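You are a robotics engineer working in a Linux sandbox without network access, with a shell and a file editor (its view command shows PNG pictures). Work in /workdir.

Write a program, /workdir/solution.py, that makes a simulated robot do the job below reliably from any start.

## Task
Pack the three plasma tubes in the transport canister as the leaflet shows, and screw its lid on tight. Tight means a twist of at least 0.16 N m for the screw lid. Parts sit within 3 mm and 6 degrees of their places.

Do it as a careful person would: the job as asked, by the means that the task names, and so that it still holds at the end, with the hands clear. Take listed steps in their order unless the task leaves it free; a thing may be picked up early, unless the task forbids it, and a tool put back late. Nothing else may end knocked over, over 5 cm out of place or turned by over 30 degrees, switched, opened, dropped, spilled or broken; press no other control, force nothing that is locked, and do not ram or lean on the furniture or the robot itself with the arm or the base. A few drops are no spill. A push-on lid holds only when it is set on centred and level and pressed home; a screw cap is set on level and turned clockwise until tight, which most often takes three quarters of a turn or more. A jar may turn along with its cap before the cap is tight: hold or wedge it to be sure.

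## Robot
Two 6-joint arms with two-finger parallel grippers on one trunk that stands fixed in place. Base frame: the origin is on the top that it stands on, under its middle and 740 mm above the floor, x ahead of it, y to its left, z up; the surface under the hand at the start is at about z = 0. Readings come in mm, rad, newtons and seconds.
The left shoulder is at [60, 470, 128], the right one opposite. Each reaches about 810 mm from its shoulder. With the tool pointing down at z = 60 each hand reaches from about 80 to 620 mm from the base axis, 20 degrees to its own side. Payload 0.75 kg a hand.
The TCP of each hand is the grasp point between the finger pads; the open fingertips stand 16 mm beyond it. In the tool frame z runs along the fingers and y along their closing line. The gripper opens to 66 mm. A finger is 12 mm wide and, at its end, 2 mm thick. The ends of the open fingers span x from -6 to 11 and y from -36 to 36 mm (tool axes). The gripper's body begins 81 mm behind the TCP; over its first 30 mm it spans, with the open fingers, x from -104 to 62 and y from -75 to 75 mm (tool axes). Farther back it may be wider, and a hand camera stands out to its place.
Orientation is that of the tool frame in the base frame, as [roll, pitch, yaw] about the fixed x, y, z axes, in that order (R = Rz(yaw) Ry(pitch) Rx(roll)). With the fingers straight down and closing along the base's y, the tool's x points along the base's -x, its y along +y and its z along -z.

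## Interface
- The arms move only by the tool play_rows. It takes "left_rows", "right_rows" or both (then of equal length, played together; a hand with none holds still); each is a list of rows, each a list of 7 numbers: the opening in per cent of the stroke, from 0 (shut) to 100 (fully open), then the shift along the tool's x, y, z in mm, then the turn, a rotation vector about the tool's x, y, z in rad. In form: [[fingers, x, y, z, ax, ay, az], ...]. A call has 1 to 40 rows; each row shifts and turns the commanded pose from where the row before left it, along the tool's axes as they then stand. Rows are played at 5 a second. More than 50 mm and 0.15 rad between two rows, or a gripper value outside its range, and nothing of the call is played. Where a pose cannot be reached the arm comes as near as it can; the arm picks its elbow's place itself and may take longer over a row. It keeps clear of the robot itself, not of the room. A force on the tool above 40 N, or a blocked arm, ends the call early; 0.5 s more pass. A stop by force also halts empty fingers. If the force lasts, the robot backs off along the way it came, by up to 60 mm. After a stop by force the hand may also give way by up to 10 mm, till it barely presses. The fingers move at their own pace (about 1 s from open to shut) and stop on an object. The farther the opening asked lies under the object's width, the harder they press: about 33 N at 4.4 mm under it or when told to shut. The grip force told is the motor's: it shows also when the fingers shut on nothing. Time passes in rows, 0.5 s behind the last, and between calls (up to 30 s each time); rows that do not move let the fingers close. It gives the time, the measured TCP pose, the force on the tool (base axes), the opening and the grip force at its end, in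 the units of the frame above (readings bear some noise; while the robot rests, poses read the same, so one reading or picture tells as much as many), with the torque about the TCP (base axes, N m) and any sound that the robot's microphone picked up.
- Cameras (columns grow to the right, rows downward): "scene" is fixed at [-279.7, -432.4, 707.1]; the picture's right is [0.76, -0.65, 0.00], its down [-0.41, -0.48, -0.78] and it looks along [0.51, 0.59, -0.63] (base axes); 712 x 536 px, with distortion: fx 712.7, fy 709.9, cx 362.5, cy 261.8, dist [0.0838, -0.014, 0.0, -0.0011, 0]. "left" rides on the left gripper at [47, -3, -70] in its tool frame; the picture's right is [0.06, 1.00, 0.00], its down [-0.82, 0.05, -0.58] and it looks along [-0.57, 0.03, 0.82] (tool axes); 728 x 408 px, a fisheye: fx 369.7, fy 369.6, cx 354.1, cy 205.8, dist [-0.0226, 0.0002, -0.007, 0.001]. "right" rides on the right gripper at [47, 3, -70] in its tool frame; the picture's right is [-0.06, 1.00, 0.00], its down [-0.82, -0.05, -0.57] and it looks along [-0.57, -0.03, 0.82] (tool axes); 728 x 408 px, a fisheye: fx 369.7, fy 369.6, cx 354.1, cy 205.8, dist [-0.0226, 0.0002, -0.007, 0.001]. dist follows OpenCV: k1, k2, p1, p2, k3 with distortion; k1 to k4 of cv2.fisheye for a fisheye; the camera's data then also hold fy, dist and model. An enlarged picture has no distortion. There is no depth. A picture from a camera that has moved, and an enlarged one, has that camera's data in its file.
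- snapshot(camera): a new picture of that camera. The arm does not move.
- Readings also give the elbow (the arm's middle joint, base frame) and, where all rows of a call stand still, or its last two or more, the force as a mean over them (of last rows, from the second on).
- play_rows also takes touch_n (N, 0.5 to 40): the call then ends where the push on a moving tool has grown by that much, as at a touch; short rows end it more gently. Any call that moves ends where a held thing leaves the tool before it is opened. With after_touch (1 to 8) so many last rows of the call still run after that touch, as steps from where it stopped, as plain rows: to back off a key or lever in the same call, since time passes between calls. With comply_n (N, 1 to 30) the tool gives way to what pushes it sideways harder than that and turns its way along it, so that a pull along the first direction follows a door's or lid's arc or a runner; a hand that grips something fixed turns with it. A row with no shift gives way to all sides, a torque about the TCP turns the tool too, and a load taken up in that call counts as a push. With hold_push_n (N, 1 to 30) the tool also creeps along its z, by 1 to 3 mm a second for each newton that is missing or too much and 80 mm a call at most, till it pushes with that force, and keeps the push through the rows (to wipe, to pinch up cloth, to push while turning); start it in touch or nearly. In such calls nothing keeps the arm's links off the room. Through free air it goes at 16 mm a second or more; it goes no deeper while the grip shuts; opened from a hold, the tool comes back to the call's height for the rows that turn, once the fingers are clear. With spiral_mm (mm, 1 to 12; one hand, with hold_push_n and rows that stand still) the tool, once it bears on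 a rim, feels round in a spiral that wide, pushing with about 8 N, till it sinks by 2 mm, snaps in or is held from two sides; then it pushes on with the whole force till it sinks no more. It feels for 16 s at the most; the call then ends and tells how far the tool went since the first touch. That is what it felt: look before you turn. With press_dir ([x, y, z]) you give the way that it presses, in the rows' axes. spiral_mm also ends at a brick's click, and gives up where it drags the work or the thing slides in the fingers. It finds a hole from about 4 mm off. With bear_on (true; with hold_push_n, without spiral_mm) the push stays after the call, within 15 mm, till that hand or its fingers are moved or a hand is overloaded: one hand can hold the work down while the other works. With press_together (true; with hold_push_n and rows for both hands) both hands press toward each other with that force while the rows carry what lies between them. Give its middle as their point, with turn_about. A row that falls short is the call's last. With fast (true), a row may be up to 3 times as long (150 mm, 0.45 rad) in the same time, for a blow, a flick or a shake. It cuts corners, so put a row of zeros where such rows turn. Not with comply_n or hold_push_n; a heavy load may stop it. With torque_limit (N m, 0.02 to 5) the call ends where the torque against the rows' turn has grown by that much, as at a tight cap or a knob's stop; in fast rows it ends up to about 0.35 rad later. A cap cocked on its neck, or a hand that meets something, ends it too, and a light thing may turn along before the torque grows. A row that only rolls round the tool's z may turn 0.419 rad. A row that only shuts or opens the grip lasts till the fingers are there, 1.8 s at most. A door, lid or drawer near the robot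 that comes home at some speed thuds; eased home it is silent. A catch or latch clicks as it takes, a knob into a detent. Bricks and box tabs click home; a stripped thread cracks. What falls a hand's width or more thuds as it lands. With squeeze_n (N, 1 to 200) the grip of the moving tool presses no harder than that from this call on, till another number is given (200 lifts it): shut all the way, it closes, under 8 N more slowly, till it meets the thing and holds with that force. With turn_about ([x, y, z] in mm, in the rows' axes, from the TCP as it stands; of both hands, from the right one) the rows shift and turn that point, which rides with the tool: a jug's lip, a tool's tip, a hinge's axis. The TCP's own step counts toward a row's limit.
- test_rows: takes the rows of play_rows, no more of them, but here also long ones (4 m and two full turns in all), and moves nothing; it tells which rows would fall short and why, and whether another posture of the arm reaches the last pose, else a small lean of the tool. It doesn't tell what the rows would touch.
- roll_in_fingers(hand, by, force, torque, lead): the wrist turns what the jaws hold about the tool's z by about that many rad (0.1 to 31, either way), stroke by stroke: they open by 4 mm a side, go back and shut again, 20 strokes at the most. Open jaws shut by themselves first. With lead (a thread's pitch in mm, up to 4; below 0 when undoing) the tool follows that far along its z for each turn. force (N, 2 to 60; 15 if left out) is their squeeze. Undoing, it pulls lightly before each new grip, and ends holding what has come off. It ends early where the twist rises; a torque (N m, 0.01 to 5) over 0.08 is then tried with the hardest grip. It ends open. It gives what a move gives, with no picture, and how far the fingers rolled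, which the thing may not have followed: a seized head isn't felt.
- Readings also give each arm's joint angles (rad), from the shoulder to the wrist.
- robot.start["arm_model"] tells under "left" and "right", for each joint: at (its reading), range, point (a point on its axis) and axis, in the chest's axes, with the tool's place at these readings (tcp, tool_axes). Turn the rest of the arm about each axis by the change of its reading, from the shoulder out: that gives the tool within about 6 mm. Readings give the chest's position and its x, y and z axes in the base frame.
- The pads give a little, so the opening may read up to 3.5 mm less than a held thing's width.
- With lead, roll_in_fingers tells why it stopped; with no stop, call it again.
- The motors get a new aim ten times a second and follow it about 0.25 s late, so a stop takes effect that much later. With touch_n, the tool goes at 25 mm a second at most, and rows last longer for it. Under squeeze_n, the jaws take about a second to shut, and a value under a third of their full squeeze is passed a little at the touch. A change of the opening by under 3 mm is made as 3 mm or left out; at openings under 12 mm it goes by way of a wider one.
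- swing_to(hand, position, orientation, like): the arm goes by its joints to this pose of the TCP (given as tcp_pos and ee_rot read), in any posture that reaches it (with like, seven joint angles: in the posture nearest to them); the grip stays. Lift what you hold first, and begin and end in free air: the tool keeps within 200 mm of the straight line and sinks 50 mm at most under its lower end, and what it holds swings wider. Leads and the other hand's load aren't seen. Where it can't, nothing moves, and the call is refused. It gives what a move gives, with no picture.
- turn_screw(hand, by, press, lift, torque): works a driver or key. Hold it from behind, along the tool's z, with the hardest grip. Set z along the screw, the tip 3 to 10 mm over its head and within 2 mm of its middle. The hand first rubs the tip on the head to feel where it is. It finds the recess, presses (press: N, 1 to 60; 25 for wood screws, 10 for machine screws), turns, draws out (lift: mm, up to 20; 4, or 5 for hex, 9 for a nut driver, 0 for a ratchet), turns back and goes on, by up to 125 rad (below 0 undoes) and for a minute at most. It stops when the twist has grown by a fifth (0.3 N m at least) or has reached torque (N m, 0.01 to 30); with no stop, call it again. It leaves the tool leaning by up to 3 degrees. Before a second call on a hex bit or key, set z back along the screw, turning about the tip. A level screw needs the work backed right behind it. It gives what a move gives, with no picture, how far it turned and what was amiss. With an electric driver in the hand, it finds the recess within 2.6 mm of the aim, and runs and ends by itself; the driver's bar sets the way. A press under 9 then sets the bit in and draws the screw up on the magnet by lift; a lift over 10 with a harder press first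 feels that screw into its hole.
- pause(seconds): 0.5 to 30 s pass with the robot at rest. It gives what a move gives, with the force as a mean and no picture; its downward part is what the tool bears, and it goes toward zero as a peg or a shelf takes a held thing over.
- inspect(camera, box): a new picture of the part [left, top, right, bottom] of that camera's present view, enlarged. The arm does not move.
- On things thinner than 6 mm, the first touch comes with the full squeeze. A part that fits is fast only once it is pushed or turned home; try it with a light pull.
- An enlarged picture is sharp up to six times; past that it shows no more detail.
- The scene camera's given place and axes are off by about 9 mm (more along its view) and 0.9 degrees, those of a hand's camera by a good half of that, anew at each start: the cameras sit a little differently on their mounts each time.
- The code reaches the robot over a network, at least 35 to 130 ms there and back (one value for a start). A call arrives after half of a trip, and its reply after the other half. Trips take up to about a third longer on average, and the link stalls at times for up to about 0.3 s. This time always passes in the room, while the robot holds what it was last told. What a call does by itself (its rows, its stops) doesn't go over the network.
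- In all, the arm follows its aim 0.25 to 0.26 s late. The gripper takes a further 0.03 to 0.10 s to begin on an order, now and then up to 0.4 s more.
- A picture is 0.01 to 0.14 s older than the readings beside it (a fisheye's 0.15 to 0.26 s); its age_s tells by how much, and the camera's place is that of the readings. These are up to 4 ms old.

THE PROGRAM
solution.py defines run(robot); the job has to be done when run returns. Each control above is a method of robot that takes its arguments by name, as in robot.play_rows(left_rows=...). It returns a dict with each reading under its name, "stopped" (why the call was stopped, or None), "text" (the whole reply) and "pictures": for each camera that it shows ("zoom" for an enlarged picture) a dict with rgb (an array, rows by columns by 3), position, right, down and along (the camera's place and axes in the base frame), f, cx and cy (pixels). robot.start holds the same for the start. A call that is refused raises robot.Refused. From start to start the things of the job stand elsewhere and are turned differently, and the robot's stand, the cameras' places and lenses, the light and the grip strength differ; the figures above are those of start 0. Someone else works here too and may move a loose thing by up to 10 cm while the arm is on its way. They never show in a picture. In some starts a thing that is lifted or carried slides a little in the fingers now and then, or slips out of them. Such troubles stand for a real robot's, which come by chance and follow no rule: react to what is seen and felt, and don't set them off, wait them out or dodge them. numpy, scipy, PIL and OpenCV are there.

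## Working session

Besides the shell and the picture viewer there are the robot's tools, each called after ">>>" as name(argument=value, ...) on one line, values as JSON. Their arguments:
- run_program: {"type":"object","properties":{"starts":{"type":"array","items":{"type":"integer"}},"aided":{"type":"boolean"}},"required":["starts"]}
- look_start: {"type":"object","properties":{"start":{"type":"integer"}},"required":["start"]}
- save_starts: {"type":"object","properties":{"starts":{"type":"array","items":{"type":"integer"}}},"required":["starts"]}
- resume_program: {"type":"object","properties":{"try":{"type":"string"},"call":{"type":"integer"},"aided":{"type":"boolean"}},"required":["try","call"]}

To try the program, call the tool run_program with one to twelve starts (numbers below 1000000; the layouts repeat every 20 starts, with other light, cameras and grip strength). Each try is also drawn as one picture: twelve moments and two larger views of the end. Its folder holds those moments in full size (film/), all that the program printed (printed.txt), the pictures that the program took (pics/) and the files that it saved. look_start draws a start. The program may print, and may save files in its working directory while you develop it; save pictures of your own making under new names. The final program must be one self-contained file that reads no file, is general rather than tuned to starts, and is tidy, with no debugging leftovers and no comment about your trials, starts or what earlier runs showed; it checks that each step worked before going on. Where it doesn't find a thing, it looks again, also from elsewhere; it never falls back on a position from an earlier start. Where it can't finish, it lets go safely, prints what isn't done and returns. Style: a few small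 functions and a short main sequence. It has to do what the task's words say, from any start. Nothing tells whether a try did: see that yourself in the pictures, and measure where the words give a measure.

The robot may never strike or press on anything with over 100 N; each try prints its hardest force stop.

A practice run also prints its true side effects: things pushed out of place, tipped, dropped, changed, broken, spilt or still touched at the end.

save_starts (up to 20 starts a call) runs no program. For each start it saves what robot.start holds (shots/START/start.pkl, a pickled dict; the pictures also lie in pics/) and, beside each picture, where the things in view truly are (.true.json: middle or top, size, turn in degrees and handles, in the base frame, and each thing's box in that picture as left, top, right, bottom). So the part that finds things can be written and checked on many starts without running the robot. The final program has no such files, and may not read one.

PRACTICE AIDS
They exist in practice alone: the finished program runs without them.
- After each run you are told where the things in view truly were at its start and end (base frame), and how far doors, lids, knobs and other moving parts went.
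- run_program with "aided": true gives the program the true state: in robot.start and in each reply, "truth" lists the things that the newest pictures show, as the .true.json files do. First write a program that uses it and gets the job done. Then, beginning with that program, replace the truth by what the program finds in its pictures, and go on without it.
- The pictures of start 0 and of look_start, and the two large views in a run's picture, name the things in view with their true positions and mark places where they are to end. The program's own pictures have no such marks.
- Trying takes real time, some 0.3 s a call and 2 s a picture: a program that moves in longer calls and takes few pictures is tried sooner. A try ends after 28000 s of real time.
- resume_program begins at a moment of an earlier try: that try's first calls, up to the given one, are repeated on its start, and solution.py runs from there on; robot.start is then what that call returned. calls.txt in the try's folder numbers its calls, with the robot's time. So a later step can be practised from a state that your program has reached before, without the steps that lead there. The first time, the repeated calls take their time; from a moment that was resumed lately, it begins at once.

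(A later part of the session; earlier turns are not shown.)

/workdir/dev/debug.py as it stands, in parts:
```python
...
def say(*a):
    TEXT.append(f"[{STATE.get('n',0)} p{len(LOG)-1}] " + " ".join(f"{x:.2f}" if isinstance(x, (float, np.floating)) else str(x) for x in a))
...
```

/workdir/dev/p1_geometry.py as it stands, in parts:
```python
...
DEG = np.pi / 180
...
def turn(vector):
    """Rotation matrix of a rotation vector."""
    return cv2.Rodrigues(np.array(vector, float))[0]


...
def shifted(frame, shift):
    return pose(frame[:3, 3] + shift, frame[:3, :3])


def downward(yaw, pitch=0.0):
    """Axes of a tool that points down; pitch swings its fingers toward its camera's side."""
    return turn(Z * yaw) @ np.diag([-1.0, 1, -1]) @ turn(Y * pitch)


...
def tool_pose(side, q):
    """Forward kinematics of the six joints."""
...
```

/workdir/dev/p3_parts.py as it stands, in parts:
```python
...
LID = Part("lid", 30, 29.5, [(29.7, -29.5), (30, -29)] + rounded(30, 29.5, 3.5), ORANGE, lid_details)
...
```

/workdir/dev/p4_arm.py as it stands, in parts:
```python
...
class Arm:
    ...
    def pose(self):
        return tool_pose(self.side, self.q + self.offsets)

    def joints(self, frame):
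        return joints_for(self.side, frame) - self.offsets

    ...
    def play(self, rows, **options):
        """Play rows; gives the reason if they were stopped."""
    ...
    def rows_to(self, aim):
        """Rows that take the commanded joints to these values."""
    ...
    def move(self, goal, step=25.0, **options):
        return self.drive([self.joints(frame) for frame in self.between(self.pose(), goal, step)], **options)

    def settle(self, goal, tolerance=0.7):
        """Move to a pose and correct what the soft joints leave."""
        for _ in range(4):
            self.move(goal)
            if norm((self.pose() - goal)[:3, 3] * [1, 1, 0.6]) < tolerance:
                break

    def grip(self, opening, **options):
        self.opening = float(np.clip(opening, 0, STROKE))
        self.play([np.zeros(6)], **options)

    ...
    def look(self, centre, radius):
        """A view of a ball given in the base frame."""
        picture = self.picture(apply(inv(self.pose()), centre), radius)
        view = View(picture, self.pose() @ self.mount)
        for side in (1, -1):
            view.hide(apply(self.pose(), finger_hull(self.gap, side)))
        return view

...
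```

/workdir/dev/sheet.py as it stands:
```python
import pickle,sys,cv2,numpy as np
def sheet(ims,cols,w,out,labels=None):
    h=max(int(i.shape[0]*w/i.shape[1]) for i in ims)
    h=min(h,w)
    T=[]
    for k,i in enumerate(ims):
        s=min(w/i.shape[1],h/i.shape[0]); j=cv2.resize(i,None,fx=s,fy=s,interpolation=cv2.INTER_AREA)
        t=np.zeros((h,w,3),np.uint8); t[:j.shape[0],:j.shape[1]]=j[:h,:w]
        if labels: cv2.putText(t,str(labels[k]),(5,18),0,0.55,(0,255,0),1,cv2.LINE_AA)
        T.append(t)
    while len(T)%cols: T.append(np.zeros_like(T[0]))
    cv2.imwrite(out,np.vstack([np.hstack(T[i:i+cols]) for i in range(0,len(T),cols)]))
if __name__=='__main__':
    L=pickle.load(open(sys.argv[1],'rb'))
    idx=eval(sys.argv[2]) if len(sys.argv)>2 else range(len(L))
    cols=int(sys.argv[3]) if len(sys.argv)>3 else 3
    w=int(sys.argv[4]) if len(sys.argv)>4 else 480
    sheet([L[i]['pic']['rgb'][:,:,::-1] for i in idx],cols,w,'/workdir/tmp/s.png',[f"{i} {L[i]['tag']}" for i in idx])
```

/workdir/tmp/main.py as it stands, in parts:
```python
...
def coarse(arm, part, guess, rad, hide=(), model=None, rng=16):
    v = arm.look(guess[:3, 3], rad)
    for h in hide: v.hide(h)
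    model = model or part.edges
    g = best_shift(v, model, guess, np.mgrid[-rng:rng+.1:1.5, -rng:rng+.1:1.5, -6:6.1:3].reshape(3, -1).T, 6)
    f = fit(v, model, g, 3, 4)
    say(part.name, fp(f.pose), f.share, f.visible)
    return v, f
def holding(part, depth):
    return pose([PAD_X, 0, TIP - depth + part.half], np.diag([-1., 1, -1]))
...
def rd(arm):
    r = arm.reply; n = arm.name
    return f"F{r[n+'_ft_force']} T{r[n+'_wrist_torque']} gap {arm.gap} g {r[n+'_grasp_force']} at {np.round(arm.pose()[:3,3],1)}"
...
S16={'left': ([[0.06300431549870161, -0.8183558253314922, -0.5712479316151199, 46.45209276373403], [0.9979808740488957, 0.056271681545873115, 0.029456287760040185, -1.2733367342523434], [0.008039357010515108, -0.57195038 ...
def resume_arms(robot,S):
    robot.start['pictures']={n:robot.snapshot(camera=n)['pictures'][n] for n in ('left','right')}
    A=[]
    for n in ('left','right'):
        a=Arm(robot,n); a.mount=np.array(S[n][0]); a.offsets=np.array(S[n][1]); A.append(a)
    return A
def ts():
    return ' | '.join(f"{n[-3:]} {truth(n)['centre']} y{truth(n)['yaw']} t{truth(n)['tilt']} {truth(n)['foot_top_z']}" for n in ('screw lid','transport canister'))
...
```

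```bash
cd /workdir; cat dev/t_phys.py tmp/m.py dev/debug.py dev/core.py dev/lg.py dev/build.sh; cat tmp/dims.py
```

```text
def calibrate(arm, sightings):
    def misfit(x):
        hand = nudged(pose(Z * TIP), np.r_[0, 0, 0, x[9:]]) @ pose(-Z * TIP)
        seen = np.array([tool_pose(arm.side, q + x[:6] * DEG) @ hand @ held for q, held in sightings])
        return np.r_[x[:6] / [1, 0.7, 0.7, 3, 2.5, 1.5], (x[8] - 31) / 3, x[9:] / 0.4,
                     (seen[:, :3, 3] - x[6:9]).ravel() / 0.4, seen[:, :2, 2].ravel() / (0.2 * DEG)]
    first = tool_pose(arm.side, sightings[0][0]) @ sightings[0][1]
    r = least_squares(misfit, np.r_[np.zeros(6), first[:3, 3], 0, 0, 0]); x=r.x
    arm.offsets = x[:6] * DEG
    arm.mount = nudged(pose(Z * TIP), np.r_[0, 0, 0, x[9:]]) @ pose(-Z * TIP) @ arm.mount
    say('calib', x, np.abs(r.fun[10:]).max())
    return pose(x[6:9])

def tc(name, near=None): return np.array(truth(name, near)['centre'])
def coarse(arm, part, guess, rad, hide=(), model=None, rng=16):
    v = arm.look(guess[:3, 3], rad)
    for h in hide: v.hide(h)
    model = model or part.edges
    g = best_shift(v, model, guess, np.mgrid[-rng:rng+.1:1.5, -rng:rng+.1:1.5, -6:6.1:3].reshape(3, -1).T, 6)
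    f = fit(v, model, g, 3, 4)
    say(part.name, fp(f.pose), f.share, f.visible)
    return v, f
def holding(part, depth):
    return pose([PAD_X, 0, TIP - depth + part.half], np.diag([-1., 1, -1]))
def spin_of(v, g):
    sp = np.arange(0, 120, 3) * DEG
    s = [np.nanmean(v.tint_at(apply(nudged(g, np.r_[0,0,0,0,0,a/DEG]), HOLES[:, None] + around(np.arange(8) * np.pi / 4) * 4), DARK)) for a in sp]
    return g @ pose(axes=turn(Z * sp[np.nanargmax(s)]))
def upto(arm, z):
    p = arm.pose(); arm.move(shifted(p, Z * max(z - p[2, 3], 0)))
def go(arm, g, z=170):
    upto(arm, z); arm.move(shifted(g, Z * max(z - g[2, 3], 0))); arm.move(g)
def rd(arm):
    r = arm.reply; n = arm.name
    return f"F{r[n+'_ft_force']} T{r[n+'_wrist_torque']} gap {arm.gap} g {r[n+'_grasp_force']} at {np.round(arm.pose()[:3,3],1)}"
def pick(arm, part, name, depth, yaw, squeeze, opening, near=None):
    c = tc(name, near); H = holding(part, depth)
    grasp = lambda P: pose(P[:3, 3], turn_onto(Z, P[:3, 2]) @ turn(Z * yaw)) @ inv(H)
    arm.opening = opening
    go(arm, shifted(grasp(pose(c)), Z * 50))
    v, f = coarse(arm, part, pose(c), max(part.radius, part.half) * 1.3 + 12)
    g = grasp(f.pose)
    arm.settle(g @ pose(-Z * (depth + 8)))
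    arm.move(g, step=8); say('at grasp', arm.pose()[:3, 3] - g[:3, 3])
    arm.grip(0, squeeze_n=squeeze); say('gripped', rd(arm))
    arm.move(shifted(arm.pose(), Z * 45), step=10); say('lifted', rd(arm))
    return H
def in_hand(arm, part, H):
    v = arm.look((arm.pose() @ H)[:3, 3], np.hypot(part.radius, part.half) + 6)
    f = fit(v, part.edges, arm.pose() @ H, 3, 5); H2 = inv(arm.pose()) @ f.pose
    say('in hand', fp(H2), 'd', H2[:3, 3] - H[:3, 3], f.share, f.visible)
    return pose(H2[:3, 3], turn_onto(H[:3, 2], H2[:3, 2]) @ H[:3, :3])
def calib(arm):
    c = tc('transport canister'); S = []
    head = np.arctan2(c[1] + 470 * arm.side, c[0] - 60)
    for yaw, pitch, dist in ((0, -0.3, 110), (0.9, -0.3, 90), (-0.9, -0.3, 90), (0.9*arm.side*-1.6, 0, 80), (0, -0.6, 60)):
        R_ = downward(head + yaw, pitch); g = pose(c + Z * 31 - R_[:, 2] * dist, R_)
        if not arm.reaches(g): say('no reach', yaw, pitch); continue
        arm.move(g); arm.play([np.zeros(6)])
        v, f = coarse(arm, CANISTER, pose(c), 55, rng=22)
        if f.share > 0.7: S.append((arm.q.copy(), inv(arm.pose()) @ f.pose))
    return calibrate(arm, S)

def pack(L, Rr, robot):
    can = calib(L)
    YAW = -60 * DEG
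    for part, name, depth, sq, sink in ((PAD, 'absorbent pad', 8, 5, 6.5), (FOAM, 'foam insert', 10, 5, 38)):
        H = pick(L, part, name, depth, YAW, sq, 60)
        at = lambda h: pose(can[:3, 3] + Z * (31 + part.half + h), turn(Z * YAW)) @ inv(H)
        go(L, at(25) @ pose(Y * 60))
        H = in_hand(L, part, H)
        v, f = coarse(L, CANISTER, can, 55, [part.hull(L.pose() @ H)]); can = pose(f.pose[:3, 3])
        L.move(at(20)); L.settle(at(4)); say('hover', L.pose()[:3, 3] - at(4)[:3, 3], rd(L))
        Rr.look(can[:3, 3] + Z * 31, 70)
        L.move(at(-sink), step=4); say('in', L.pose()[:3, 3] - at(-sink)[:3, 3], rd(L))
        Rr.look(can[:3, 3] + Z * 31, 70)
        L.grip(56); say('open', rd(L))
        L.move(shifted(L.pose(), Z * 50))
        v = L.look(can[:3, 3] + Z * 20, 50)
        say('truth', truth(name), truth('transport canister'))
    foam = spin_of(v, pose(can[:3, 3] + Z * 12))
    top = lambda eye: joined(circle(eye, 25 * Z, 22.45, ANY, 40), *foam_details(eye))
    f = fit(v, top, foam, 3, 3); foam = f.pose; say('foam', fp(foam), f.share)
    for k in range(3):
        T = [t for e in LOG for t in e['truth'] or [] if t['name'] == 'plasma tube' and t['centre'][1] > 100 and e is LOG[0]]
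        near = np.array([[95, 160, 0], [135, 165, 0], [174, 171, 0]][k])
        L.opening = 30; go(L, pose(near + Z * 170, downward(YAW))); L.look(near + Z * 50, 60)
        H = pick(L, TUBE, 'plasma tube', 12, YAW, 12, 30, near)
        hole = apply(foam, HOLES[k]); inward = foam[:3, 3] - hole
        yaw = np.arctan2(inward[1], inward[0]); yaw = (yaw - YAW + np.pi / 2) % np.pi - np.pi / 2 + YAW
        at = lambda h: pose(hole + Z * (40.5 + h), turn(Z * yaw)) @ inv(H)
        go(L, at(40), 190)
        H = in_hand(L, BARE_TUBE, H)
        Rr.look((L.pose() @ H)[:3, 3], 60)
        L.settle(at(4)); say('hover', L.pose()[:3, 3] - at(4)[:3, 3], rd(L))
        Rr.look(can[:3, 3] + Z * 50, 70)
        sink = [30, 38, 42][k]
        L.move(at(-sink), step=4); say('in', L.pose()[:3, 3] - at(-sink)[:3, 3], rd(L))
        L.grip(26); L.move(shifted(L.pose(), Z * 50)); Rr.look(can[:3, 3] + Z * 50, 70)
        L.look(can[:3, 3] + Z * 50, 50)
        say('truth', truth('plasma tube', can[:3, 3]), truth('transport canister'), truth('foam insert'))

def run(robot):
    L=Arm(robot,'left'); Rr=Arm(robot,'right')
    Rr.move(pose([200,-300,230],downward(0)))
    L.move(pose([200,250,230],downward(0)))
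    say(L.find_mount(), Rr.find_mount())
    L.look(np.array([150,200,0]),260); Rr.look(np.array([150,-200,0]),260)
    calib(Rr)
    upto(Rr,180); Rr.move(pose([160,-190,180],downward(90*DEG)))
    Rr.move(pose([160,-170,120],downward(90*DEG,-0.6)))
    pack(L,Rr,robot)
    upto(L,200); L.move(pose([200,250,230],downward(0)))
STIFF=np.array([43,265,227,10,37,10.])
def give(arm,force):
    T=arm.pose(); J=np.array([(tool_pose(arm.side,arm.q+arm.offsets+d)-T)[:3,3]/1e-2 for d in np.eye(6)*1e-5])
    return J@force/STIFF
def bd(): return {k:truth('lid board')[k] for k in ('centre','yaw','tilt')}
def run(robot):
    L,Rr=resume_arms(robot,S16)
    L.move(pose([170,190,180],downward(-90*DEG))); L.move(pose([170,190,130],downward(-90*DEG,-0.6)))
    can=pose([139.4,-1,29.2]); YAW=80*DEG+2.5
    contents=lambda can: apply(can,surface([(22.5,39),(20,70)]))
    upto(Rr,180); Rr.move(pose([140,-100,190],downward(YAW))); Rr.move(pose([140,0,170],downward(YAW)))
    v,f=coarse(Rr,CANISTER,can,55,[contents(can)],rng=10); can=pose(f.pose[:3,3])
    Rr.move(pose([120,-200,190],downward(80*DEG))); Rr.look(np.array([120,-150,40]),200)
    c=tc('screw lid'); H=holding(LID,24)
    grasp = lambda P: pose(P[:3, 3], turn_onto(Z, P[:3, 2]) @ turn(Z * 80*DEG)) @ inv(H)
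    go(Rr,shifted(grasp(pose(c)),Z*50)); v,f=coarse(Rr,LID,pose(c),52); g=grasp(f.pose); lid=f.pose
    Rr.settle(g@pose(-Z*32)); Rr.move(g,step=8); Rr.grip(0,squeeze_n=200)
    def st(tag):
        Rr.look(Rr.pose()[:3,3]-Z*40,100); say(tag,rd(Rr),ts(),bd())
    st('gripped'); say('MARK1')
    foot=lid@pose(-Z*29.5); rel=inv(foot)@g
    Rr.move(shifted(g,Z*8),free=False); st('up8')
    for a in ((12,0),(-12,0),(0,12),(0,-12),(0,0)):
        Rr.move(shifted(nudged(foot,np.r_[0,0,0,a,0])@rel,Z*8),free=False); st(a)
    Rr.move(shifted(g,Z*30)); st('up30')
    at=lambda h: pose(can[:3,3]+Z*(31+29.5+h),turn(Z*YAW))@inv(H)
    go(Rr,shifted(at(55),[0,-110,0]),170)
    H=in_hand(Rr,LID,H)
    v,f=coarse(Rr,CANISTER,can,60,[LID.hull(Rr.pose()@H),contents(can)],rng=10)
    Rr.move(at(50)); Rr.move(at(25)); Rr.settle(at(12)); say('hover',Rr.pose()[:3,3]-at(12)[:3,3],rd(Rr))
    L.look(np.array([125,0,70]),70); say(ts())
    Rr.move(at(-6),step=4,free=False); L.look(np.array([125,0,70]),70); say('down',Rr.pose()[:3,3]-at(-6)[:3,3],rd(Rr),ts())
    say('MARK2')
    def twist(a0,a1,push):
        rows=[]; extra=give(Rr,-Z*push); base=Rr.joints(at(-6)); lead=np.where(extra>0,Rr.lead[1],Rr.lead[0]); lead[[0,3,4,5]]=Rr.lead.mean(0)[[0,3,4,5]]
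        for a in np.linspace(a0,a1,int(abs(a1-a0)/0.12)+2)[1:]:
            G=pose(can[:3,3]+Z*(31+29.5-6-a*0.52),turn(Z*(YAW-a)))@inv(H)
            rows+=Rr.rows_to(Rr.joints(G)+lead+extra)
        return Rr.play(rows+[np.zeros(6)]*2)
    a=0
    while a<5.3:
        s=twist(a,a+0.45,10); a+=0.45
        L.look(np.array([125,0,70]),70); say(round(a,2),round(Rr.q[5],2),rd(Rr),ts())
        if s: break
    twist(a,a,0); say('unloaded',rd(Rr))
    Rr.grip(66); L.look(np.array([125,0,70]),70); say('open',rd(Rr),ts())
    Rr.move(shifted(Rr.pose(),Z*40),step=8); L.look(np.array([125,0,70]),70); say('off',rd(Rr),ts())
# ---- development logging
import pickle, time
np.set_printoptions(precision=3, suppress=True, linewidth=200)
LOG, TEXT, STATE = [], [], {}
def say(*a):
    TEXT.append(f"[{STATE.get('n',0)} p{len(LOG)-1}] " + " ".join(f"{x:.2f}" if isinstance(x, (float, np.floating)) else str(x) for x in a))
class Spy:
    def __init__(s, robot):
        s._r, s.start, s.Refused = robot, robot.start, robot.Refused
        STATE['truth'] = robot.start.get('truth'); STATE['n'] = 0
    def __getattr__(s, name):
        def call(**kw):
            STATE['n'] += 1
            r = getattr(s._r, name)(**kw)
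            if r.get('truth') and r.get('pictures'): STATE['truth'] = r['truth']
            if 'time_s' in r: STATE['read'] = {k: v for k, v in r.items() if k not in ('pictures', 'truth')}
            if r.get('stopped'): say('STOPPED', name, r['stopped'])
            snd = [l for l in r['text'].split('\n') if l.strip() and not l.startswith(('left', 'right', 'time_s', 'chest', 'stop')) and name not in ('inspect', 'snapshot')]
            if snd: say('TEXT', snd)
            if name in ('inspect', 'snapshot'):
                p = dict(list(r['pictures'].values())[0]); p['jpg'] = cv2.imencode('.jpg', p.pop('rgb')[:, :, ::-1], [1, 97, cv2.IMWRITE_JPEG_SAMPLING_FACTOR, cv2.IMWRITE_JPEG_SAMPLING_FACTOR_444])[1].tobytes()
                LOG.append(dict(n=STATE['n'], cam=kw['camera'], pic=p, truth=r.get('truth'), read=STATE.get('read'), fits=[]))
            return r
        return call
_look, _fit = Arm.look, fit
def _look2(self, *a, **k):
    v = _look(self, *a, **k); v.entry = LOG[-1]
    LOG[-1].update(tool=self.pose(), mount=self.mount.copy(), gap=self.gap, q=self.q.copy(), offsets=self.offsets.copy())
    return v
Arm.look = _look2
def fit(view, model, *a, **k):
    r = _fit(view, model, *a, **k)
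    getattr(view, 'entry', LOG[-1])['fits'].append((view.project(apply(r.pose, model(apply(inv(r.pose), view.eye)).points)).astype(np.float32), r.share))
    return r
def fp(T): return f"{np.round(T[:3,3],1)} ax{np.round(T[:3,2],3)}"
def truth(name, near=None):
    T = [t for t in STATE['truth'] if t['name'] == name]
    if not T: T = next((U for U in ([t for t in e['truth'] or [] if t['name'] == name] for e in LOG[::-1]) if U), [])
    if near is not None: T.sort(key=lambda t: np.linalg.norm(np.array(t['centre'][:2]) - near[:2]))
    return T[0] if T else None
MOVES = []
_play = Arm.play
def _play2(self, rows, **k):
    aim = self.aim.copy(); r = _play(self, rows, **k); n = self.name
    MOVES.append(dict(n=STATE['n'], arm=n, aim=aim, q=self.q.copy(), F=self.reply[n+'_ft_force'], T=self.reply[n+'_wrist_torque'], gap=self.gap, opts=k, stopped=r, joints=self.reply[n+'_joint angles'], text=self.reply['text'] if r or k else ''))
    return r
Arm.play = _play2
_run = run
def run(robot):
    try:
        _run(Spy(robot))
    except Exception:
        import traceback; say(traceback.format_exc()); print('CRASH', traceback.format_exc()[-300:])
    pickle.dump(LOG, open('log.pkl', 'wb')); pickle.dump(MOVES, open('moves.pkl', 'wb')); open('say.txt', 'w').write("\n".join(TEXT) + "\n")
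# dev: load the library parts into one namespace
import glob,pickle,sys
sys.path.insert(0,'/workdir/dev')
for f in sorted(glob.glob('/workdir/dev/p[0-9]_*.py')):
    exec(compile(open(f).read(),f,'exec'),globals())
import lg
np.set_printoptions(precision=2, suppress=True, linewidth=200)
def view_of(e,side=None):
    v=View(lg.pic(e),e['tool']@e['mount'])
    for s in (1,-1): v.hide(apply(e['tool'],finger_hull(e['gap'],s)))
    return v
def tr(e,name): return [t for t in e['truth'] if t['name']==name]
def show(v,models,gain=True):
    im=v.rgb[:,:,::-1].copy()
    if gain: im*=np.clip(170/np.percentile(im,90),1,3)
    im=np.clip(im,0,255).astype(np.uint8)
    for m,c in zip(models,[(0,255,0),(0,0,255),(255,0,0),(255,255,0),(0,255,255)]*9):
        for u,w in v.project(m.points if hasattr(m,'points') else m):
            if abs(u)<5000 and abs(w)<5000: cv2.circle(im,(int(u*8),int(w*8)),10,c,-1,cv2.LINE_AA,3)
    return im
import pickle,sys,cv2,numpy as np
sys.path.insert(0,'/workdir/dev')
from sheet import sheet
def load(run):
    L=pickle.load(open(f'/workdir/runs/{run}/log.pkl','rb'))
    return L
def pic(e):
    p=dict(e['pic'])
    if 'jpg' in p: p['rgb']=cv2.imdecode(np.frombuffer(p['jpg'],np.uint8),1)[:,:,::-1]
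    return p
def draw(e,fits=True,gain=True):
    im=pic(e)['rgb'][:,:,::-1].copy()
    if gain:
        g=np.clip(170/np.percentile(im,90),1,3); im=np.clip(im*g,0,255).astype(np.uint8)
    if fits:
        for k,(px,sh) in enumerate(e.get('fits',[])[-fits if fits is not True else 0:]):
            c=(0,255,0) if sh>0.6 else (0,0,255)
            for u,v in px:
                if abs(u)<5000 and abs(v)<5000: cv2.circle(im,(int(u*8),int(v*8)),10,c,-1,cv2.LINE_AA,3)
    return im
if __name__=='__main__':
    L=load(sys.argv[1])
    idx=eval(sys.argv[2]) if len(sys.argv)>2 else range(len(L))
    idx=[i for i in idx if i<len(L)]
    cols=int(sys.argv[3]) if len(sys.argv)>3 else 4
    w=int(sys.argv[4]) if len(sys.argv)>4 else 400
    f=int(sys.argv[5]) if len(sys.argv)>5 else True
    sheet([draw(L[i],f) for i in idx],cols,w,'/workdir/tmp/s.png',[f"{i} n{L[i]['n']} {L[i]['cam'][0]} "+" ".join(f"{s:.2f}" for _,s in L[i]['fits'][-4:]) for i in idx])
#!/bin/bash
# build.sh main.py [final]
cd /workdir
if [ "$2" = final ]; then cat dev/p[0-9]_*.py $1 > solution.py; else cat dev/p[0-9]_*.py $1 dev/debug.py > solution.py; fi
python3 -m py_compile solution.py && wc -l solution.py
exec(open('/workdir/dev/core.py').read())
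import time
def spiral(n):
    k=np.arange(n)+0.5; z=1-k/n; a=k*np.pi*(3-5**.5); r=np.sqrt(1-z*z)
    return np.c_[r*np.cos(a),r*np.sin(a),z]
AXES=np.vstack([Z,spiral(400)])
def blobs(view,tint,levels):
    level=shades(view.rgb)@tint
    for th in levels:
        mask=((level>th)&(view.hidden==0)).astype(np.uint8)
        mask=cv2.morphologyEx(mask,cv2.MORPH_OPEN,np.ones((3,3),np.uint8))
        for c in cv2.findContours(mask,cv2.RETR_EXTERNAL,cv2.CHAIN_APPROX_NONE)[0]:
            if len(c)>40: yield th,c[:,0].astype(float)
def solid(view,contour,r,h,bevel):
    a=np.arange(36)*np.pi/18; out=np.c_[np.cos(a),np.sin(a)]
    p=contour[np.argmax(contour@out.T,0)]+0.5*out
    ok=view.shows(p+3*out)
    p,out=p[ok],out[ok]
    if len(p)<18: return None
    n=unit(np.cross(view.ray(p),view.ray(p+out@[[0,1],[-1,0]])))
    n*=np.sign(np.sum(n*(view.ray(p+out)-view.ray(p)),1,keepdims=True))
    cos=n@AXES.T
    support=(r-bevel)*np.sqrt(np.maximum(1-cos**2,0))+(h/2-bevel)*np.abs(cos)+bevel
    c=np.linalg.lstsq(n,-support,rcond=None)[0]
    miss=np.sqrt(((n@c+support)**2).mean(0))
    return c.T+view.eye,miss
ims=[]
for run in ('010_start0','010_start3','010_start8'):
  L=lg.load(run)
  for e in L[4:]:
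    v=view_of(e); name=e['tag']
    if name=='plasma tube': continue
    t=min(tr(e,name),key=lambda t:0); c=np.array(t['centre'])
    r,h,tint,bev,lv={'absorbent pad':(22.5,16,YELLOW,1.5,[0.4]),'screw lid':(30,59,ORANGE,2,[0.5]),'foam insert':(22.5,50,DARK,0.5,-np.arange(3.4,4.8,0.15))}[name]
    best=None
    for th,ct in blobs(v,tint,lv):
        s=solid(v,ct,r,h,bev)
        if s is None: continue
        k=s[1].argmin()
        if abs(s[0][k,2]-c[2])<20 and (best is None or s[1][k]<best[0]): best=(s[1][k],Cylinder(s[0][k],AXES[k]),th)
    if best is None: print(run,name,'none'); continue
    g=best[1]
    def sh(x): return outline(v.eye,g.nudged(x),r,-h/2,h/2,tint,bev+x[5])
    f=fit(v,sh,[5,5,5,10,10,1],10)
    p=g.nudged(f.x)
    print(run,name,'blob %.2f th %.2f'%(best[0],best[2]),f.x,'share %.2f'%f.share,p.centre-c,'tilt %.1f'%(angle(p.axis,Z)/DEG),t['tilt'],p.axis)
    ims.append(show(v,[sh(f.x)]))
lg.sheet(ims[9:],6,320,'/workdir/tmp/s.png')
```

```bash
cd /workdir; cat runs/016_start16/say.txt | tail -32 | cut -c1-260; cat runs/016_start16/printed.txt | tail -20; ls runs/016_start16; tail -5 runs/016_start16/calls.txt
```

```text
[8 p2] canister [139.9  -0.7  29.9] ax[0.01 0.01 1.  ] 0.72 0.56
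[14 p4] lid [  91.  -222.8   38.4] ax[0.006 0.007 1.   ] 0.84 1.00
[20 p5] gripped F[0.4, 0.8, 4.8] T[-0.15, -0.02, -0.02] gap 58.5 g 30.9 at [  90.5 -218.    61. ] lid [88.0, -220.0, 40.0] y-30.0 t0 [10.0, 70.0] | ter [136.0, 1.0, 31.0] y-92.0 t0 [0.0, 62.0] {'centre': [113.0, -198.0, 7.0], 'yaw': -77.0, 'tilt': 0}
[20 p5] MARK1
[22 p6] up8 F[-1.8, 0.4, -10.4] T[0.34, 0.09, -0.04] gap 58.5 g 30.9 at [  92.1 -220.5   67. ] lid [89.0, -223.0, 46.0] y-30.0 t1 [16.0, 76.0] | ter [136.0, 1.0, 31.0] y-92.0 t0 [0.0, 62.0] {'centre': [115.0, -200.0, 12.0], 'yaw': -77.0, 'tilt': 1}
[24 p7] (12, 0) F[1.0, 10.1, 0.0] T[-0.46, 0.05, 0.09] gap 58.5 g 31.0 at [  92.2 -229.7   67.8] lid [90.0, -228.0, 47.0] y-29.0 t11 [10.0, 83.0] | ter [136.0, 1.0, 31.0] y-92.0 t0 [0.0, 62.0] {'centre': [115.0, -199.0, 17.0], 'yaw': -76.0, 'tilt': 11}
[26 p8] (-12, 0) F[-0.7, -12.6, 3.6] T[0.43, 0.19, 0.02] gap 58.5 g 30.9 at [  91.6 -210.2   68.5] lid [89.0, -216.0, 49.0] y-29.0 t9 [14.0, 85.0] | ter [136.0, 1.0, 31.0] y-92.0 t0 [0.0, 62.0] {'centre': [115.0, -199.0, 13.0], 'yaw': -76.0, 'tilt': 7}
[28 p9] (0, 12) F[2.8, 10.5, -2.4] T[-0.34, 0.13, 0.15] gap 58.5 g 31.4 at [ 102.8 -219.3   66.5] lid [96.0, -222.0, 47.0] y-31.0 t12 [10.0, 83.0] | ter [136.0, 1.0, 31.0] y-92.0 t0 [0.0, 62.0] {'centre': [118.0, -199.0, 7.0], 'yaw': -82.0, 'tilt': 0}
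[30 p10] (0, -12) F[1.1, 9.8, -0.8] T[-0.23, 0.03, -0.08] gap 58.5 g 31.3 at [  81.3 -220.1   67.2] lid [83.0, -222.0, 47.0] y-31.0 t13 [9.0, 85.0] | ter [136.0, 1.0, 31.0] y-92.0 t0 [0.0, 62.0] {'centre': [119.0, -202.0, 7.0], 'yaw': -81.0, 'tilt': 0}
[32 p11] (0, 0) F[-1.4, 0.8, -6.3] T[-0.14, -0.07, 0.03] gap 58.5 g 30.8 at [  91.4 -219.4   68.6] lid [89.0, -222.0, 48.0] y-30.0 t2 [17.0, 79.0] | ter [136.0, 1.0, 31.0] y-92.0 t0 [0.0, 62.0] {'centre': [119.0, -202.0, 7.0], 'yaw': -81.0, 'tilt': 0}
[34 p12] up30 F[-1.1, 1.5, -8.1] T[0.37, -0.02, -0.01] gap 58.5 g 30.6 at [  93.  -220.    90.1] lid [90.0, -222.0, 70.0] y-30.0 t2 [39.0, 101.0] | ter [136.0, 1.0, 31.0] y-92.0 t0 [0.0, 62.0] {'centre': [119.0, -202.0, 7.0], 'yaw': -81.0, 'tilt': 0}
[38 p13] in hand [ 6.2 -0.1 26.2] ax[-0.006  0.001 -1.   ] d [ 2.715 -0.072  4.743] 0.35 0.82
[39 p14] canister [140.3  -1.8  32.1] ax[ 0.013 -0.008  1.   ] 0.83 0.51
[45 p14] hover [-0.202  0.012 -0.983] F[-0.8, -1.3, -4.5] T[0.05, 0.04, 0.04] gap 58.5 g 31.4 at [135.3  -4.9 127.7]
[46 p15] lid [136.0, 1.0, 97.0] y111.0 t1 [67.0, 127.0] | ter [136.0, 1.0, 31.0] y-92.0 t0 [0.0, 62.0]
[48 p16] down [0.454 0.462 5.62 ] F[-0.4, 8.1, 16.1] T[-0.57, -0.25, -0.04] gap 58.5 g 31.2 at [136.   -4.4 116.3] lid [137.0, 2.0, 86.0] y111.0 t1 [56.0, 115.0] | ter [136.0, 1.0, 31.0] y-92.0 t1 [0.0, 62.0]
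[48 p16] MARK2
[50 p17] 0.45 -2.00 F[0.2, 1.1, 18.9] T[0.01, -0.09, 0.06] gap 58.5 g 30.9 at [134.3  -3.3 115.7] lid [136.0, 1.0, 85.0] y86.0 t0 [55.0, 115.0] | ter [136.0, 1.0, 31.0] y-93.0 t0 [0.0, 62.0]
[52 p18] 0.90 -1.54 F[-0.2, 0.9, 18.3] T[-0.43, -0.18, 0.1] gap 58.5 g 30.8 at [133.7  -1.3 115.4] lid [136.0, 0.0, 85.0] y60.0 t0 [55.0, 115.0] | ter [136.0, 1.0, 31.0] y-93.0 t0 [0.0, 62.0]
[54 p19] 1.35 -1.10 F[-1.2, -4.4, 16.7] T[-0.24, -0.15, 0.08] gap 58.5 g 31.1 at [134.5   0.9 115.1] lid [136.0, 0.0, 85.0] y34.0 t0 [55.0, 114.0] | ter [136.0, 0.0, 31.0] y-94.0 t0 [0.0, 62.0]
[56 p20] 1.80 -0.64 F[-1.4, -11.5, 13.5] T[0.2, -0.04, 0.04] gap 58.5 g 30.7 at [136.3   3.  114.8] lid [136.0, 0.0, 84.0] y8.0 t0 [55.0, 114.0] | ter [136.0, 0.0, 31.0] y-94.0 t0 [0.0, 62.0]
[58 p21] 2.25 -0.20 F[-0.6, -5.3, 17.4] T[-0.3, -0.12, 0.06] gap 58.5 g 30.3 at [139.2   3.4 114.5] lid [136.0, 0.0, 84.0] y-17.0 t0 [55.0, 114.0] | ter [136.0, 0.0, 31.0] y-94.0 t0 [0.0, 62.0]
[60 p22] 2.70 0.24 F[0.8, 4.3, 22.7] T[-0.48, -0.18, 0.07] gap 58.5 g 30.8 at [141.9   3.5 114.4] lid [136.0, 0.0, 84.0] y-43.0 t0 [54.0, 114.0] | ter [136.0, 0.0, 31.0] y-95.0 t0 [0.0, 62.0]
[62 p23] 3.15 0.69 F[1.2, 8.7, 23.2] T[-0.47, -0.1, 0.06] gap 58.5 g 30.9 at [144.    2.4 113.9] lid [136.0, 0.0, 84.0] y-69.0 t0 [54.0, 113.0] | ter [136.0, 0.0, 31.0] y-95.0 t0 [0.0, 62.0]
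[64 p24] 3.60 1.13 F[1.9, 10.0, 21.8] T[-0.46, -0.03, 0.12] gap 58.5 g 30.7 at [145.2   0.4 113.5] lid [136.0, 1.0, 84.0] y-95.0 t0 [54.0, 113.0] | ter [136.0, 1.0, 31.0] y-96.0 t0 [0.0, 62.0]
[66 p25] 4.05 1.58 F[2.5, 9.2, 24.2] T[-0.5, 0.2, 0.1] gap 58.5 g 31.2 at [145.5  -2.  113.2] lid [136.0, 1.0, 83.0] y-121.0 t0 [54.0, 113.0] | ter [136.0, 1.0, 31.0] y-96.0 t0 [0.0, 62.0]
[68 p26] 4.50 2.04 F[1.8, 11.0, 22.8] T[-0.27, 0.21, 0.05] gap 58.5 g 30.7 at [144.7  -4.6 113. ] lid [136.0, 1.0, 83.0] y-147.0 t0 [54.0, 113.0] | ter [136.0, 1.0, 31.0] y-97.0 t0 [0.0, 62.0]
[70 p27] 4.95 2.49 F[2.1, 5.4, 21.0] T[0.2, 0.02, 0.05] gap 58.5 g 30.6 at [143.   -5.4 112.9] lid [137.0, 2.0, 83.0] y-172.0 t0 [53.0, 113.0] | ter [136.0, 1.0, 31.0] y-97.0 t0 [0.0, 62.0]
[72 p28] 5.40 2.94 F[1.7, 10.8, 21.5] T[-0.33, -0.12, 0.09] gap 58.5 g 30.7 at [140.3  -6.7 112.1] lid [137.0, 1.0, 83.0] y162.0 t0 [53.0, 112.0] | ter [136.0, 1.0, 31.0] y-97.0 t0 [0.0, 62.0]
[73 p28] unloaded F[1.0, -0.8, -0.1] T[-0.35, 0.14, 0.04] gap 58.5 g 30.8 at [141.2  -4.1 116.6]
[75 p29] open F[-1.4, -9.9, -2.6] T[0.09, -0.07, 0.04] gap 66.0 g 0.1 at [141.2  -4.  116.7] lid [138.0, 5.0, 83.0] y162.0 t0 [53.0, 112.0] | ter [138.0, 5.0, 31.0] y-98.0 t0 [0.0, 62.0]
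[77 p30] off F[0.1, 0.6, -6.6] T[0.35, 0.04, -0.02] gap 66.0 g 0.0 at [141.4  -3.5 150.8] lid [138.0, 5.0, 83.0] y162.0 t0 [53.0, 112.0] | ter [138.0, 5.0, 31.0] y-98.0 t0 [0.0, 62.0]
calls.txt
film
film.png
log.pkl
moves.pkl
pics
printed.txt
say.txt
solution.py
242 288.1 s play_rows
243 289.1 s play_rows
244 289.2 s inspect
245 291.2 s play_rows
246 291.3 s inspect
```

```bash
cd /workdir; cat > tmp/m.py <<'EOF'
STIFF=np.array([43,265,227,10,37,10.])
def give(arm,force):
    T=arm.pose(); J=np.array([(tool_pose(arm.side,arm.q+arm.offsets+d)-T)[:3,3]/1e-2 for d in np.eye(6)*1e-5])
    return J@force/STIFF
def run(robot):
    L,Rr=resume_arms(robot,S16)
    YAW=80*DEG+2.5
    H=holding(LID,26)
    lid=pose([141.5,1,82])
    Rr.move(pose([141,-3,150],downward(YAW)))
    v,f=coarse(Rr,LID,lid,52,rng=10); lid=pose(f.pose[:3,3])
    g=pose(lid[:3,3],turn(Z*YAW))@inv(H)
    Rr.settle(shifted(g,Z*34)); Rr.move(g,step=8); say('at',Rr.pose()[:3,3]-g[:3,3]); Rr.grip(0,squeeze_n=200)
    L.look(np.array([125,0,70]),70); say('gripped',rd(Rr),ts())
    say('MARK')
    def twist(a0,a1,push,**k):
        rows=[]; extra=give(Rr,-Z*push); lead=np.where(extra>0,Rr.lead[1],Rr.lead[0]); lead[[0,3,4,5]]=Rr.lead.mean(0)[[0,3,4,5]]
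        for a in np.linspace(a0,a1,int(abs(a1-a0)/0.1)+2)[1:]:
            G=pose(lid[:3,3]-Z*(a*0.52),turn(Z*(YAW-a)))@inv(H)
            rows+=Rr.rows_to(Rr.joints(G)+lead+extra)
        return Rr.play(rows+[np.zeros(6)]*2,**k)
    a=0
    twist(0,0,20); say('pressed',rd(Rr))
    while a<3.5:
        s=twist(a,a+0.25,20); a+=0.25
        L.look(np.array([125,0,70]),70); say(round(a,2),round(Rr.q[5],3),round(Rr.aim[5]-Rr.q[5],3),rd(Rr),ts())
        if s: break
    twist(a,a,0); say('unloaded',rd(Rr))
    Rr.grip(66); L.look(np.array([125,0,70]),70); say('open',rd(Rr),ts())
    Rr.move(shifted(Rr.pose(),Z*40),step=8); L.look(np.array([125,0,70]),70); say('off',rd(Rr),ts())
EOF
cat dev/t_base.py tmp/m.py > tmp/main.py; dev/build.sh tmp/main.py
```

```text
638 solution.py
```

>>> resume_program(try="016_start16", call=246, aided=true)

```text
start 16: the program ran to its end; ended at 338 s after 46 calls; force stops 0; side effects: none; picture: runs/017_start16/film.png
truly, at the start (base frame, mm): transport canister middle [140.0, 2.0, 31.0], turned -104.0 degrees; absorbent pad middle [85.0, 229.0, 18.0], turned -82.0 degrees; foam insert middle [269.0, 235.0, 25.0], turned -66.0 degrees; plasma tube middle [95.0, 160.0, 51.0], turned -82.0 degrees; plasma tube middle [135.0, 165.0, 51.0], turned -82.0 degrees; plasma tube middle [174.0, 171.0, 51.0], turned -82.0 degrees; screw lid middle [89.0, -220.0, 41.0], turned -30.0 degrees; canister leaflet middle [383.0, -36.0, 133.0], turned -96.0 degrees; tube board middle [124.0, 204.0, 19.0], turned -82.0 degrees; lid board middle [114.0, -198.0, 7.0], turned -76.0 degrees
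truly, at the end (base frame, mm): transport canister middle [143.0, 13.0, 31.0], turned -96.0 degrees; screw lid middle [143.0, 13.0, 81.0], turned -25.0 degrees; tube board middle [124.0, 204.0, 19.0], turned -82.0 degrees; canister leaflet middle [383.0, -36.0, 133.0], turned -96.0 degrees; lid board middle [119.0, -202.0, 7.0], turned -81.0 degrees
```

```bash
cd /workdir; cat runs/017_start16/say.txt | cut -c1-260; python3 dev/lg.py 017_start16 "range(0,18,2)" 5 300
```

```text
[5 p2] lid [139.2   5.6  81.7] ax[-0.007 -0.     1.   ] 0.90 1.00
[10 p2] at [-0.581  0.988  0.896]
[12 p3] gripped F[0.8, -1.8, 4.3] T[0.07, 0.12, 0.02] gap 58.8 g 31.1 at [135.8   4.2 101.2] lid [135.0, 9.0, 83.0] y163.0 t0 [53.0, 113.0] | ter [135.0, 8.0, 31.0] y-100.0 t0 [0.0, 62.0]
[12 p3] MARK
[13 p3] pressed F[1.4, 8.5, 24.5] T[0.11, -0.13, 0.06] gap 58.8 g 31.1 at [135.7   3.5 100.1]
[15 p4] 0.25 -2.20 0.01 F[0.6, 2.1, 19.9] T[0.41, -0.07, 0.08] gap 58.8 g 30.7 at [134.9   3.1  98.7] lid [135.0, 7.0, 83.0] y150.0 t0 [53.0, 113.0] | ter [135.0, 7.0, 31.0] y-101.0 t0 [0.0, 62.0]
[17 p5] 0.50 -1.95 0.01 F[-1.1, -3.8, 16.5] T[0.6, -0.17, 0.05] gap 58.8 g 31.2 at [134.8   2.4  97.4] lid [135.0, 5.0, 83.0] y136.0 t0 [53.0, 112.0] | ter [135.0, 6.0, 31.0] y-102.0 t0 [0.0, 62.0]
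[19 p6] 0.75 -1.69 0.01 F[-0.5, -2.7, 18.9] T[0.3, -0.03, 0.03] gap 58.8 g 31.0 at [135.1   2.3  97.1] lid [135.0, 4.0, 82.0] y121.0 t0 [53.0, 112.0] | ter [135.0, 5.0, 31.0] y-103.0 t0 [0.0, 62.0]
[21 p7] 1.00 -1.44 0.01 F[-1.3, -9.2, 17.4] T[0.43, -0.04, 0.01] gap 58.8 g 31.0 at [135.2   2.9  96.8] lid [135.0, 4.0, 82.0] y107.0 t0 [53.0, 112.0] | ter [135.0, 4.0, 31.0] y-104.0 t0 [0.0, 62.0]
[23 p8] 1.25 -1.20 0.01 F[-1.3, -8.7, 18.7] T[0.2, -0.15, 0.08] gap 58.8 g 30.7 at [135.6   3.8  96.6] lid [135.0, 4.0, 82.0] y93.0 t0 [53.0, 112.0] | ter [135.0, 4.0, 31.0] y-104.0 t0 [0.0, 62.0]
[25 p9] 1.50 -0.95 0.01 F[-1.8, -9.9, 16.2] T[0.33, -0.21, 0.05] gap 58.8 g 31.2 at [136.1   3.9  96.3] lid [135.0, 4.0, 82.0] y78.0 t0 [53.0, 112.0] | ter [135.0, 4.0, 31.0] y-104.0 t0 [0.0, 62.0]
[27 p10] 1.75 -0.70 0.01 F[-1.9, -5.3, 18.9] T[0.31, -0.25, 0.08] gap 58.8 g 31.0 at [136.6   4.5  96.1] lid [135.0, 4.0, 82.0] y64.0 t0 [52.0, 112.0] | ter [135.0, 4.0, 31.0] y-105.0 t0 [0.0, 62.0]
[29 p11] 2.00 -0.45 0.01 F[0.4, -1.1, 19.9] T[-0.3, 0.09, 0.08] gap 58.8 g 31.0 at [137.1   4.6  95.9] lid [135.0, 3.0, 82.0] y50.0 t0 [52.0, 111.0] | ter [135.0, 3.0, 31.0] y-105.0 t0 [0.0, 62.0]
[31 p12] 2.25 -0.20 0.01 F[-0.9, -3.1, 18.5] T[-0.09, 0.07, 0.08] gap 58.8 g 31.5 at [138.    4.7  95.7] lid [135.0, 3.0, 82.0] y36.0 t0 [52.0, 111.0] | ter [135.0, 3.0, 31.0] y-105.0 t0 [0.0, 62.0]
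[33 p13] 2.50 0.05 0.01 F[0.3, -3.4, 18.1] T[-0.11, 0.15, 0.05] gap 58.8 g 31.5 at [138.2   4.5  95.5] lid [135.0, 3.0, 82.0] y21.0 t0 [52.0, 111.0] | ter [135.0, 3.0, 31.0] y-106.0 t0 [0.0, 62.0]
[35 p14] 2.75 0.30 0.00 F[-0.5, -3.7, 20.1] T[-0.02, 0.06, 0.06] gap 58.8 g 30.1 at [139.3   4.6  95.2] lid [135.0, 3.0, 82.0] y7.0 t0 [52.0, 111.0] | ter [135.0, 3.0, 31.0] y-106.0 t0 [0.0, 62.0]
[37 p15] 3.00 0.54 0.01 F[0.7, 1.7, 21.2] T[-0.14, 0.1, 0.05] gap 58.8 g 31.0 at [140.    4.7  95. ] lid [134.0, 4.0, 81.0] y-7.0 t0 [52.0, 111.0] | ter [135.0, 4.0, 31.0] y-106.0 t0 [0.0, 62.0]
[39 p16] 3.25 0.79 0.01 F[1.4, 6.9, 23.7] T[-0.24, 0.12, 0.09] gap 59.0 g 31.3 at [140.7   4.1  94.2] lid [135.0, 4.0, 81.0] y-21.0 t0 [52.0, 111.0] | ter [135.0, 4.0, 31.0] y-107.0 t0 [0.0, 62.0]
[41 p17] 3.50 1.04 0.01 F[0.3, 5.4, 21.8] T[0.03, 0.01, 0.06] gap 59.0 g 31.0 at [141.2   3.7  93.9] lid [135.0, 4.0, 81.0] y-36.0 t0 [51.0, 111.0] | ter [135.0, 4.0, 31.0] y-107.0 t0 [0.0, 62.0]
[42 p17] unloaded F[0.0, 4.0, -6.7] T[-0.05, 0.07, 0.01] gap 59.0 g 31.0 at [142.2   6.1 114.8]
[44 p18] open F[-0.5, 0.3, -6.5] T[0.34, -0.02, -0.02] gap 66.0 g 0.1 at [142.3   7.1 116.5] lid [143.0, 13.0, 81.0] y-25.0 t0 [52.0, 111.0] | ter [143.0, 13.0, 31.0] y-96.0 t0 [0.0, 62.0]
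[46 p19] off F[-0.7, 0.2, -6.1] T[0.35, -0.05, -0.01] gap 66.0 g 0.1 at [142.4   6.6 171.4] lid [143.0, 13.0, 81.0] y-25.0 t0 [52.0, 111.0] | ter [143.0, 13.0, 31.0] y-96.0 t0 [0.0, 62.0]
```

View /workdir/tmp/s.png

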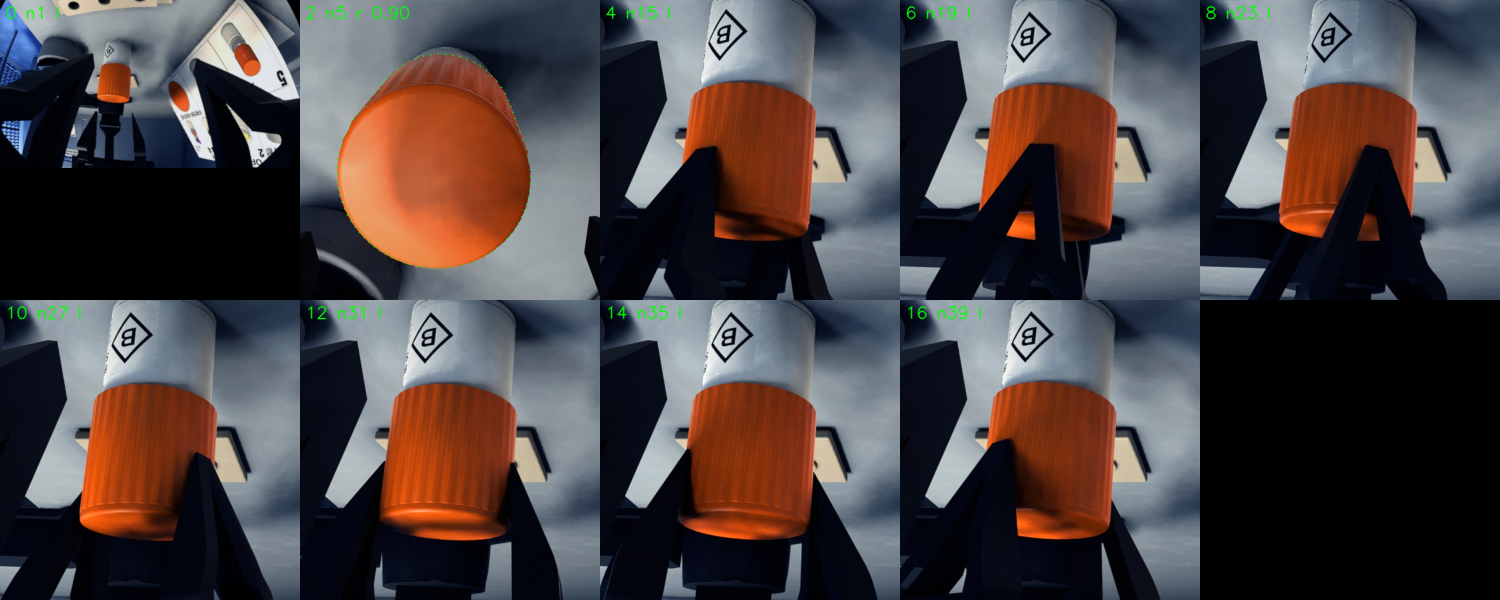

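```bash
cd /workdir; cat > tmp/m.py <<'EOF'
STIFF=np.array([43,265,227,10,37,10.])
def give(arm,force):
    T=arm.pose(); J=np.array([(tool_pose(arm.side,arm.q+arm.offsets+d)-T)[:3,3]/1e-2 for d in np.eye(6)*1e-5])
    return J@force/STIFF
def run(robot):
    L,Rr=resume_arms(robot,S16)
    YAW=80*DEG+2.5
    H=holding(LID,26)
    lid=pose([143,12,80])
    Rr.move(pose([141,7,185],downward(YAW))); Rr.move(pose([141,7,165],downward(YAW)));Rr.move(pose([141,7,185],downward(YAW)));Rr.move(pose([141,7,165],downward(YAW)));Rr.move(pose([141,7,185],downward(YAW))); Rr.move(pose([141,7,150],downward(YAW)))
    v,f=coarse(Rr,LID,lid,52,rng=10); lid=pose(f.pose[:3,3])
    g=pose(lid[:3,3],turn(Z*YAW))@inv(H)
    Rr.settle(shifted(g,Z*34)); Rr.move(g,step=8); say('at',Rr.pose()[:3,3]-g[:3,3]); Rr.grip(0,squeeze_n=200)
    L.look(np.array([125,0,70]),70); say('gripped',rd(Rr),ts())
    say('MARK')
    def twist(a0,a1,push,**k):
        rows=[]; extra=give(Rr,-Z*push); lead=np.where(extra>0,Rr.lead[1],Rr.lead[0]); lead[[0,3,4,5]]=Rr.lead.mean(0)[[0,3,4,5]]
        for a in np.linspace(a0,a1,int(abs(a1-a0)/0.1)+2)[1:]:
            G=pose(lid[:3,3]-Z*(a*0.52),turn(Z*(YAW-a)))@inv(H)
            rows+=Rr.rows_to(Rr.joints(G)+lead+extra)
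        return Rr.play(rows+[np.zeros(6)]*2,**k)
    a=0
    twist(0,0,15); say('pressed',rd(Rr))
    while a<5.3:
        s=twist(a,a+0.25,15); a+=0.25
        L.look(np.array([125,0,70]),70); say(round(a,2),round(Rr.q[5],3),int(1000*(Rr.aim[5]-Rr.q[5])),rd(Rr),ts())
        if s: break
EOF
cat dev/t_base.py tmp/m.py > tmp/main.py; dev/build.sh tmp/main.py; tail -2 runs/017_start16/calls.txt
```

```text
635 solution.py
291 338.4 s play_rows
292 338.4 s inspect
```

>>> resume_program(try="017_start16", call=292, aided=true)

```text
start 16: the program ran to its end; ended at 394 s after 58 calls; force stops 0; side effects: tc lid is still touched; picture: runs/018_start16/film.png
truly, at the start (base frame, mm): transport canister middle [140.0, 2.0, 31.0], turned -104.0 degrees; absorbent pad middle [85.0, 229.0, 18.0], turned -82.0 degrees; foam insert middle [269.0, 235.0, 25.0], turned -66.0 degrees; plasma tube middle [95.0, 160.0, 51.0], turned -82.0 degrees; plasma tube middle [135.0, 165.0, 51.0], turned -82.0 degrees; plasma tube middle [174.0, 171.0, 51.0], turned -82.0 degrees; screw lid middle [89.0, -220.0, 41.0], turned -30.0 degrees; canister leaflet middle [383.0, -36.0, 133.0], turned -96.0 degrees; tube board middle [124.0, 204.0, 19.0], turned -82.0 degrees; lid board middle [114.0, -198.0, 7.0], turned -76.0 degrees
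truly, at the end (base frame, mm): transport canister middle [142.0, 12.0, 31.0], turned 161.0 degrees; screw lid middle [142.0, 12.0, 79.0], turned 21.0 degrees; tube board middle [124.0, 204.0, 19.0], turned -82.0 degrees; lid board middle [119.0, -202.0, 7.0], turned -81.0 degrees; canister leaflet middle [383.0, -36.0, 133.0], turned -96.0 degrees
```

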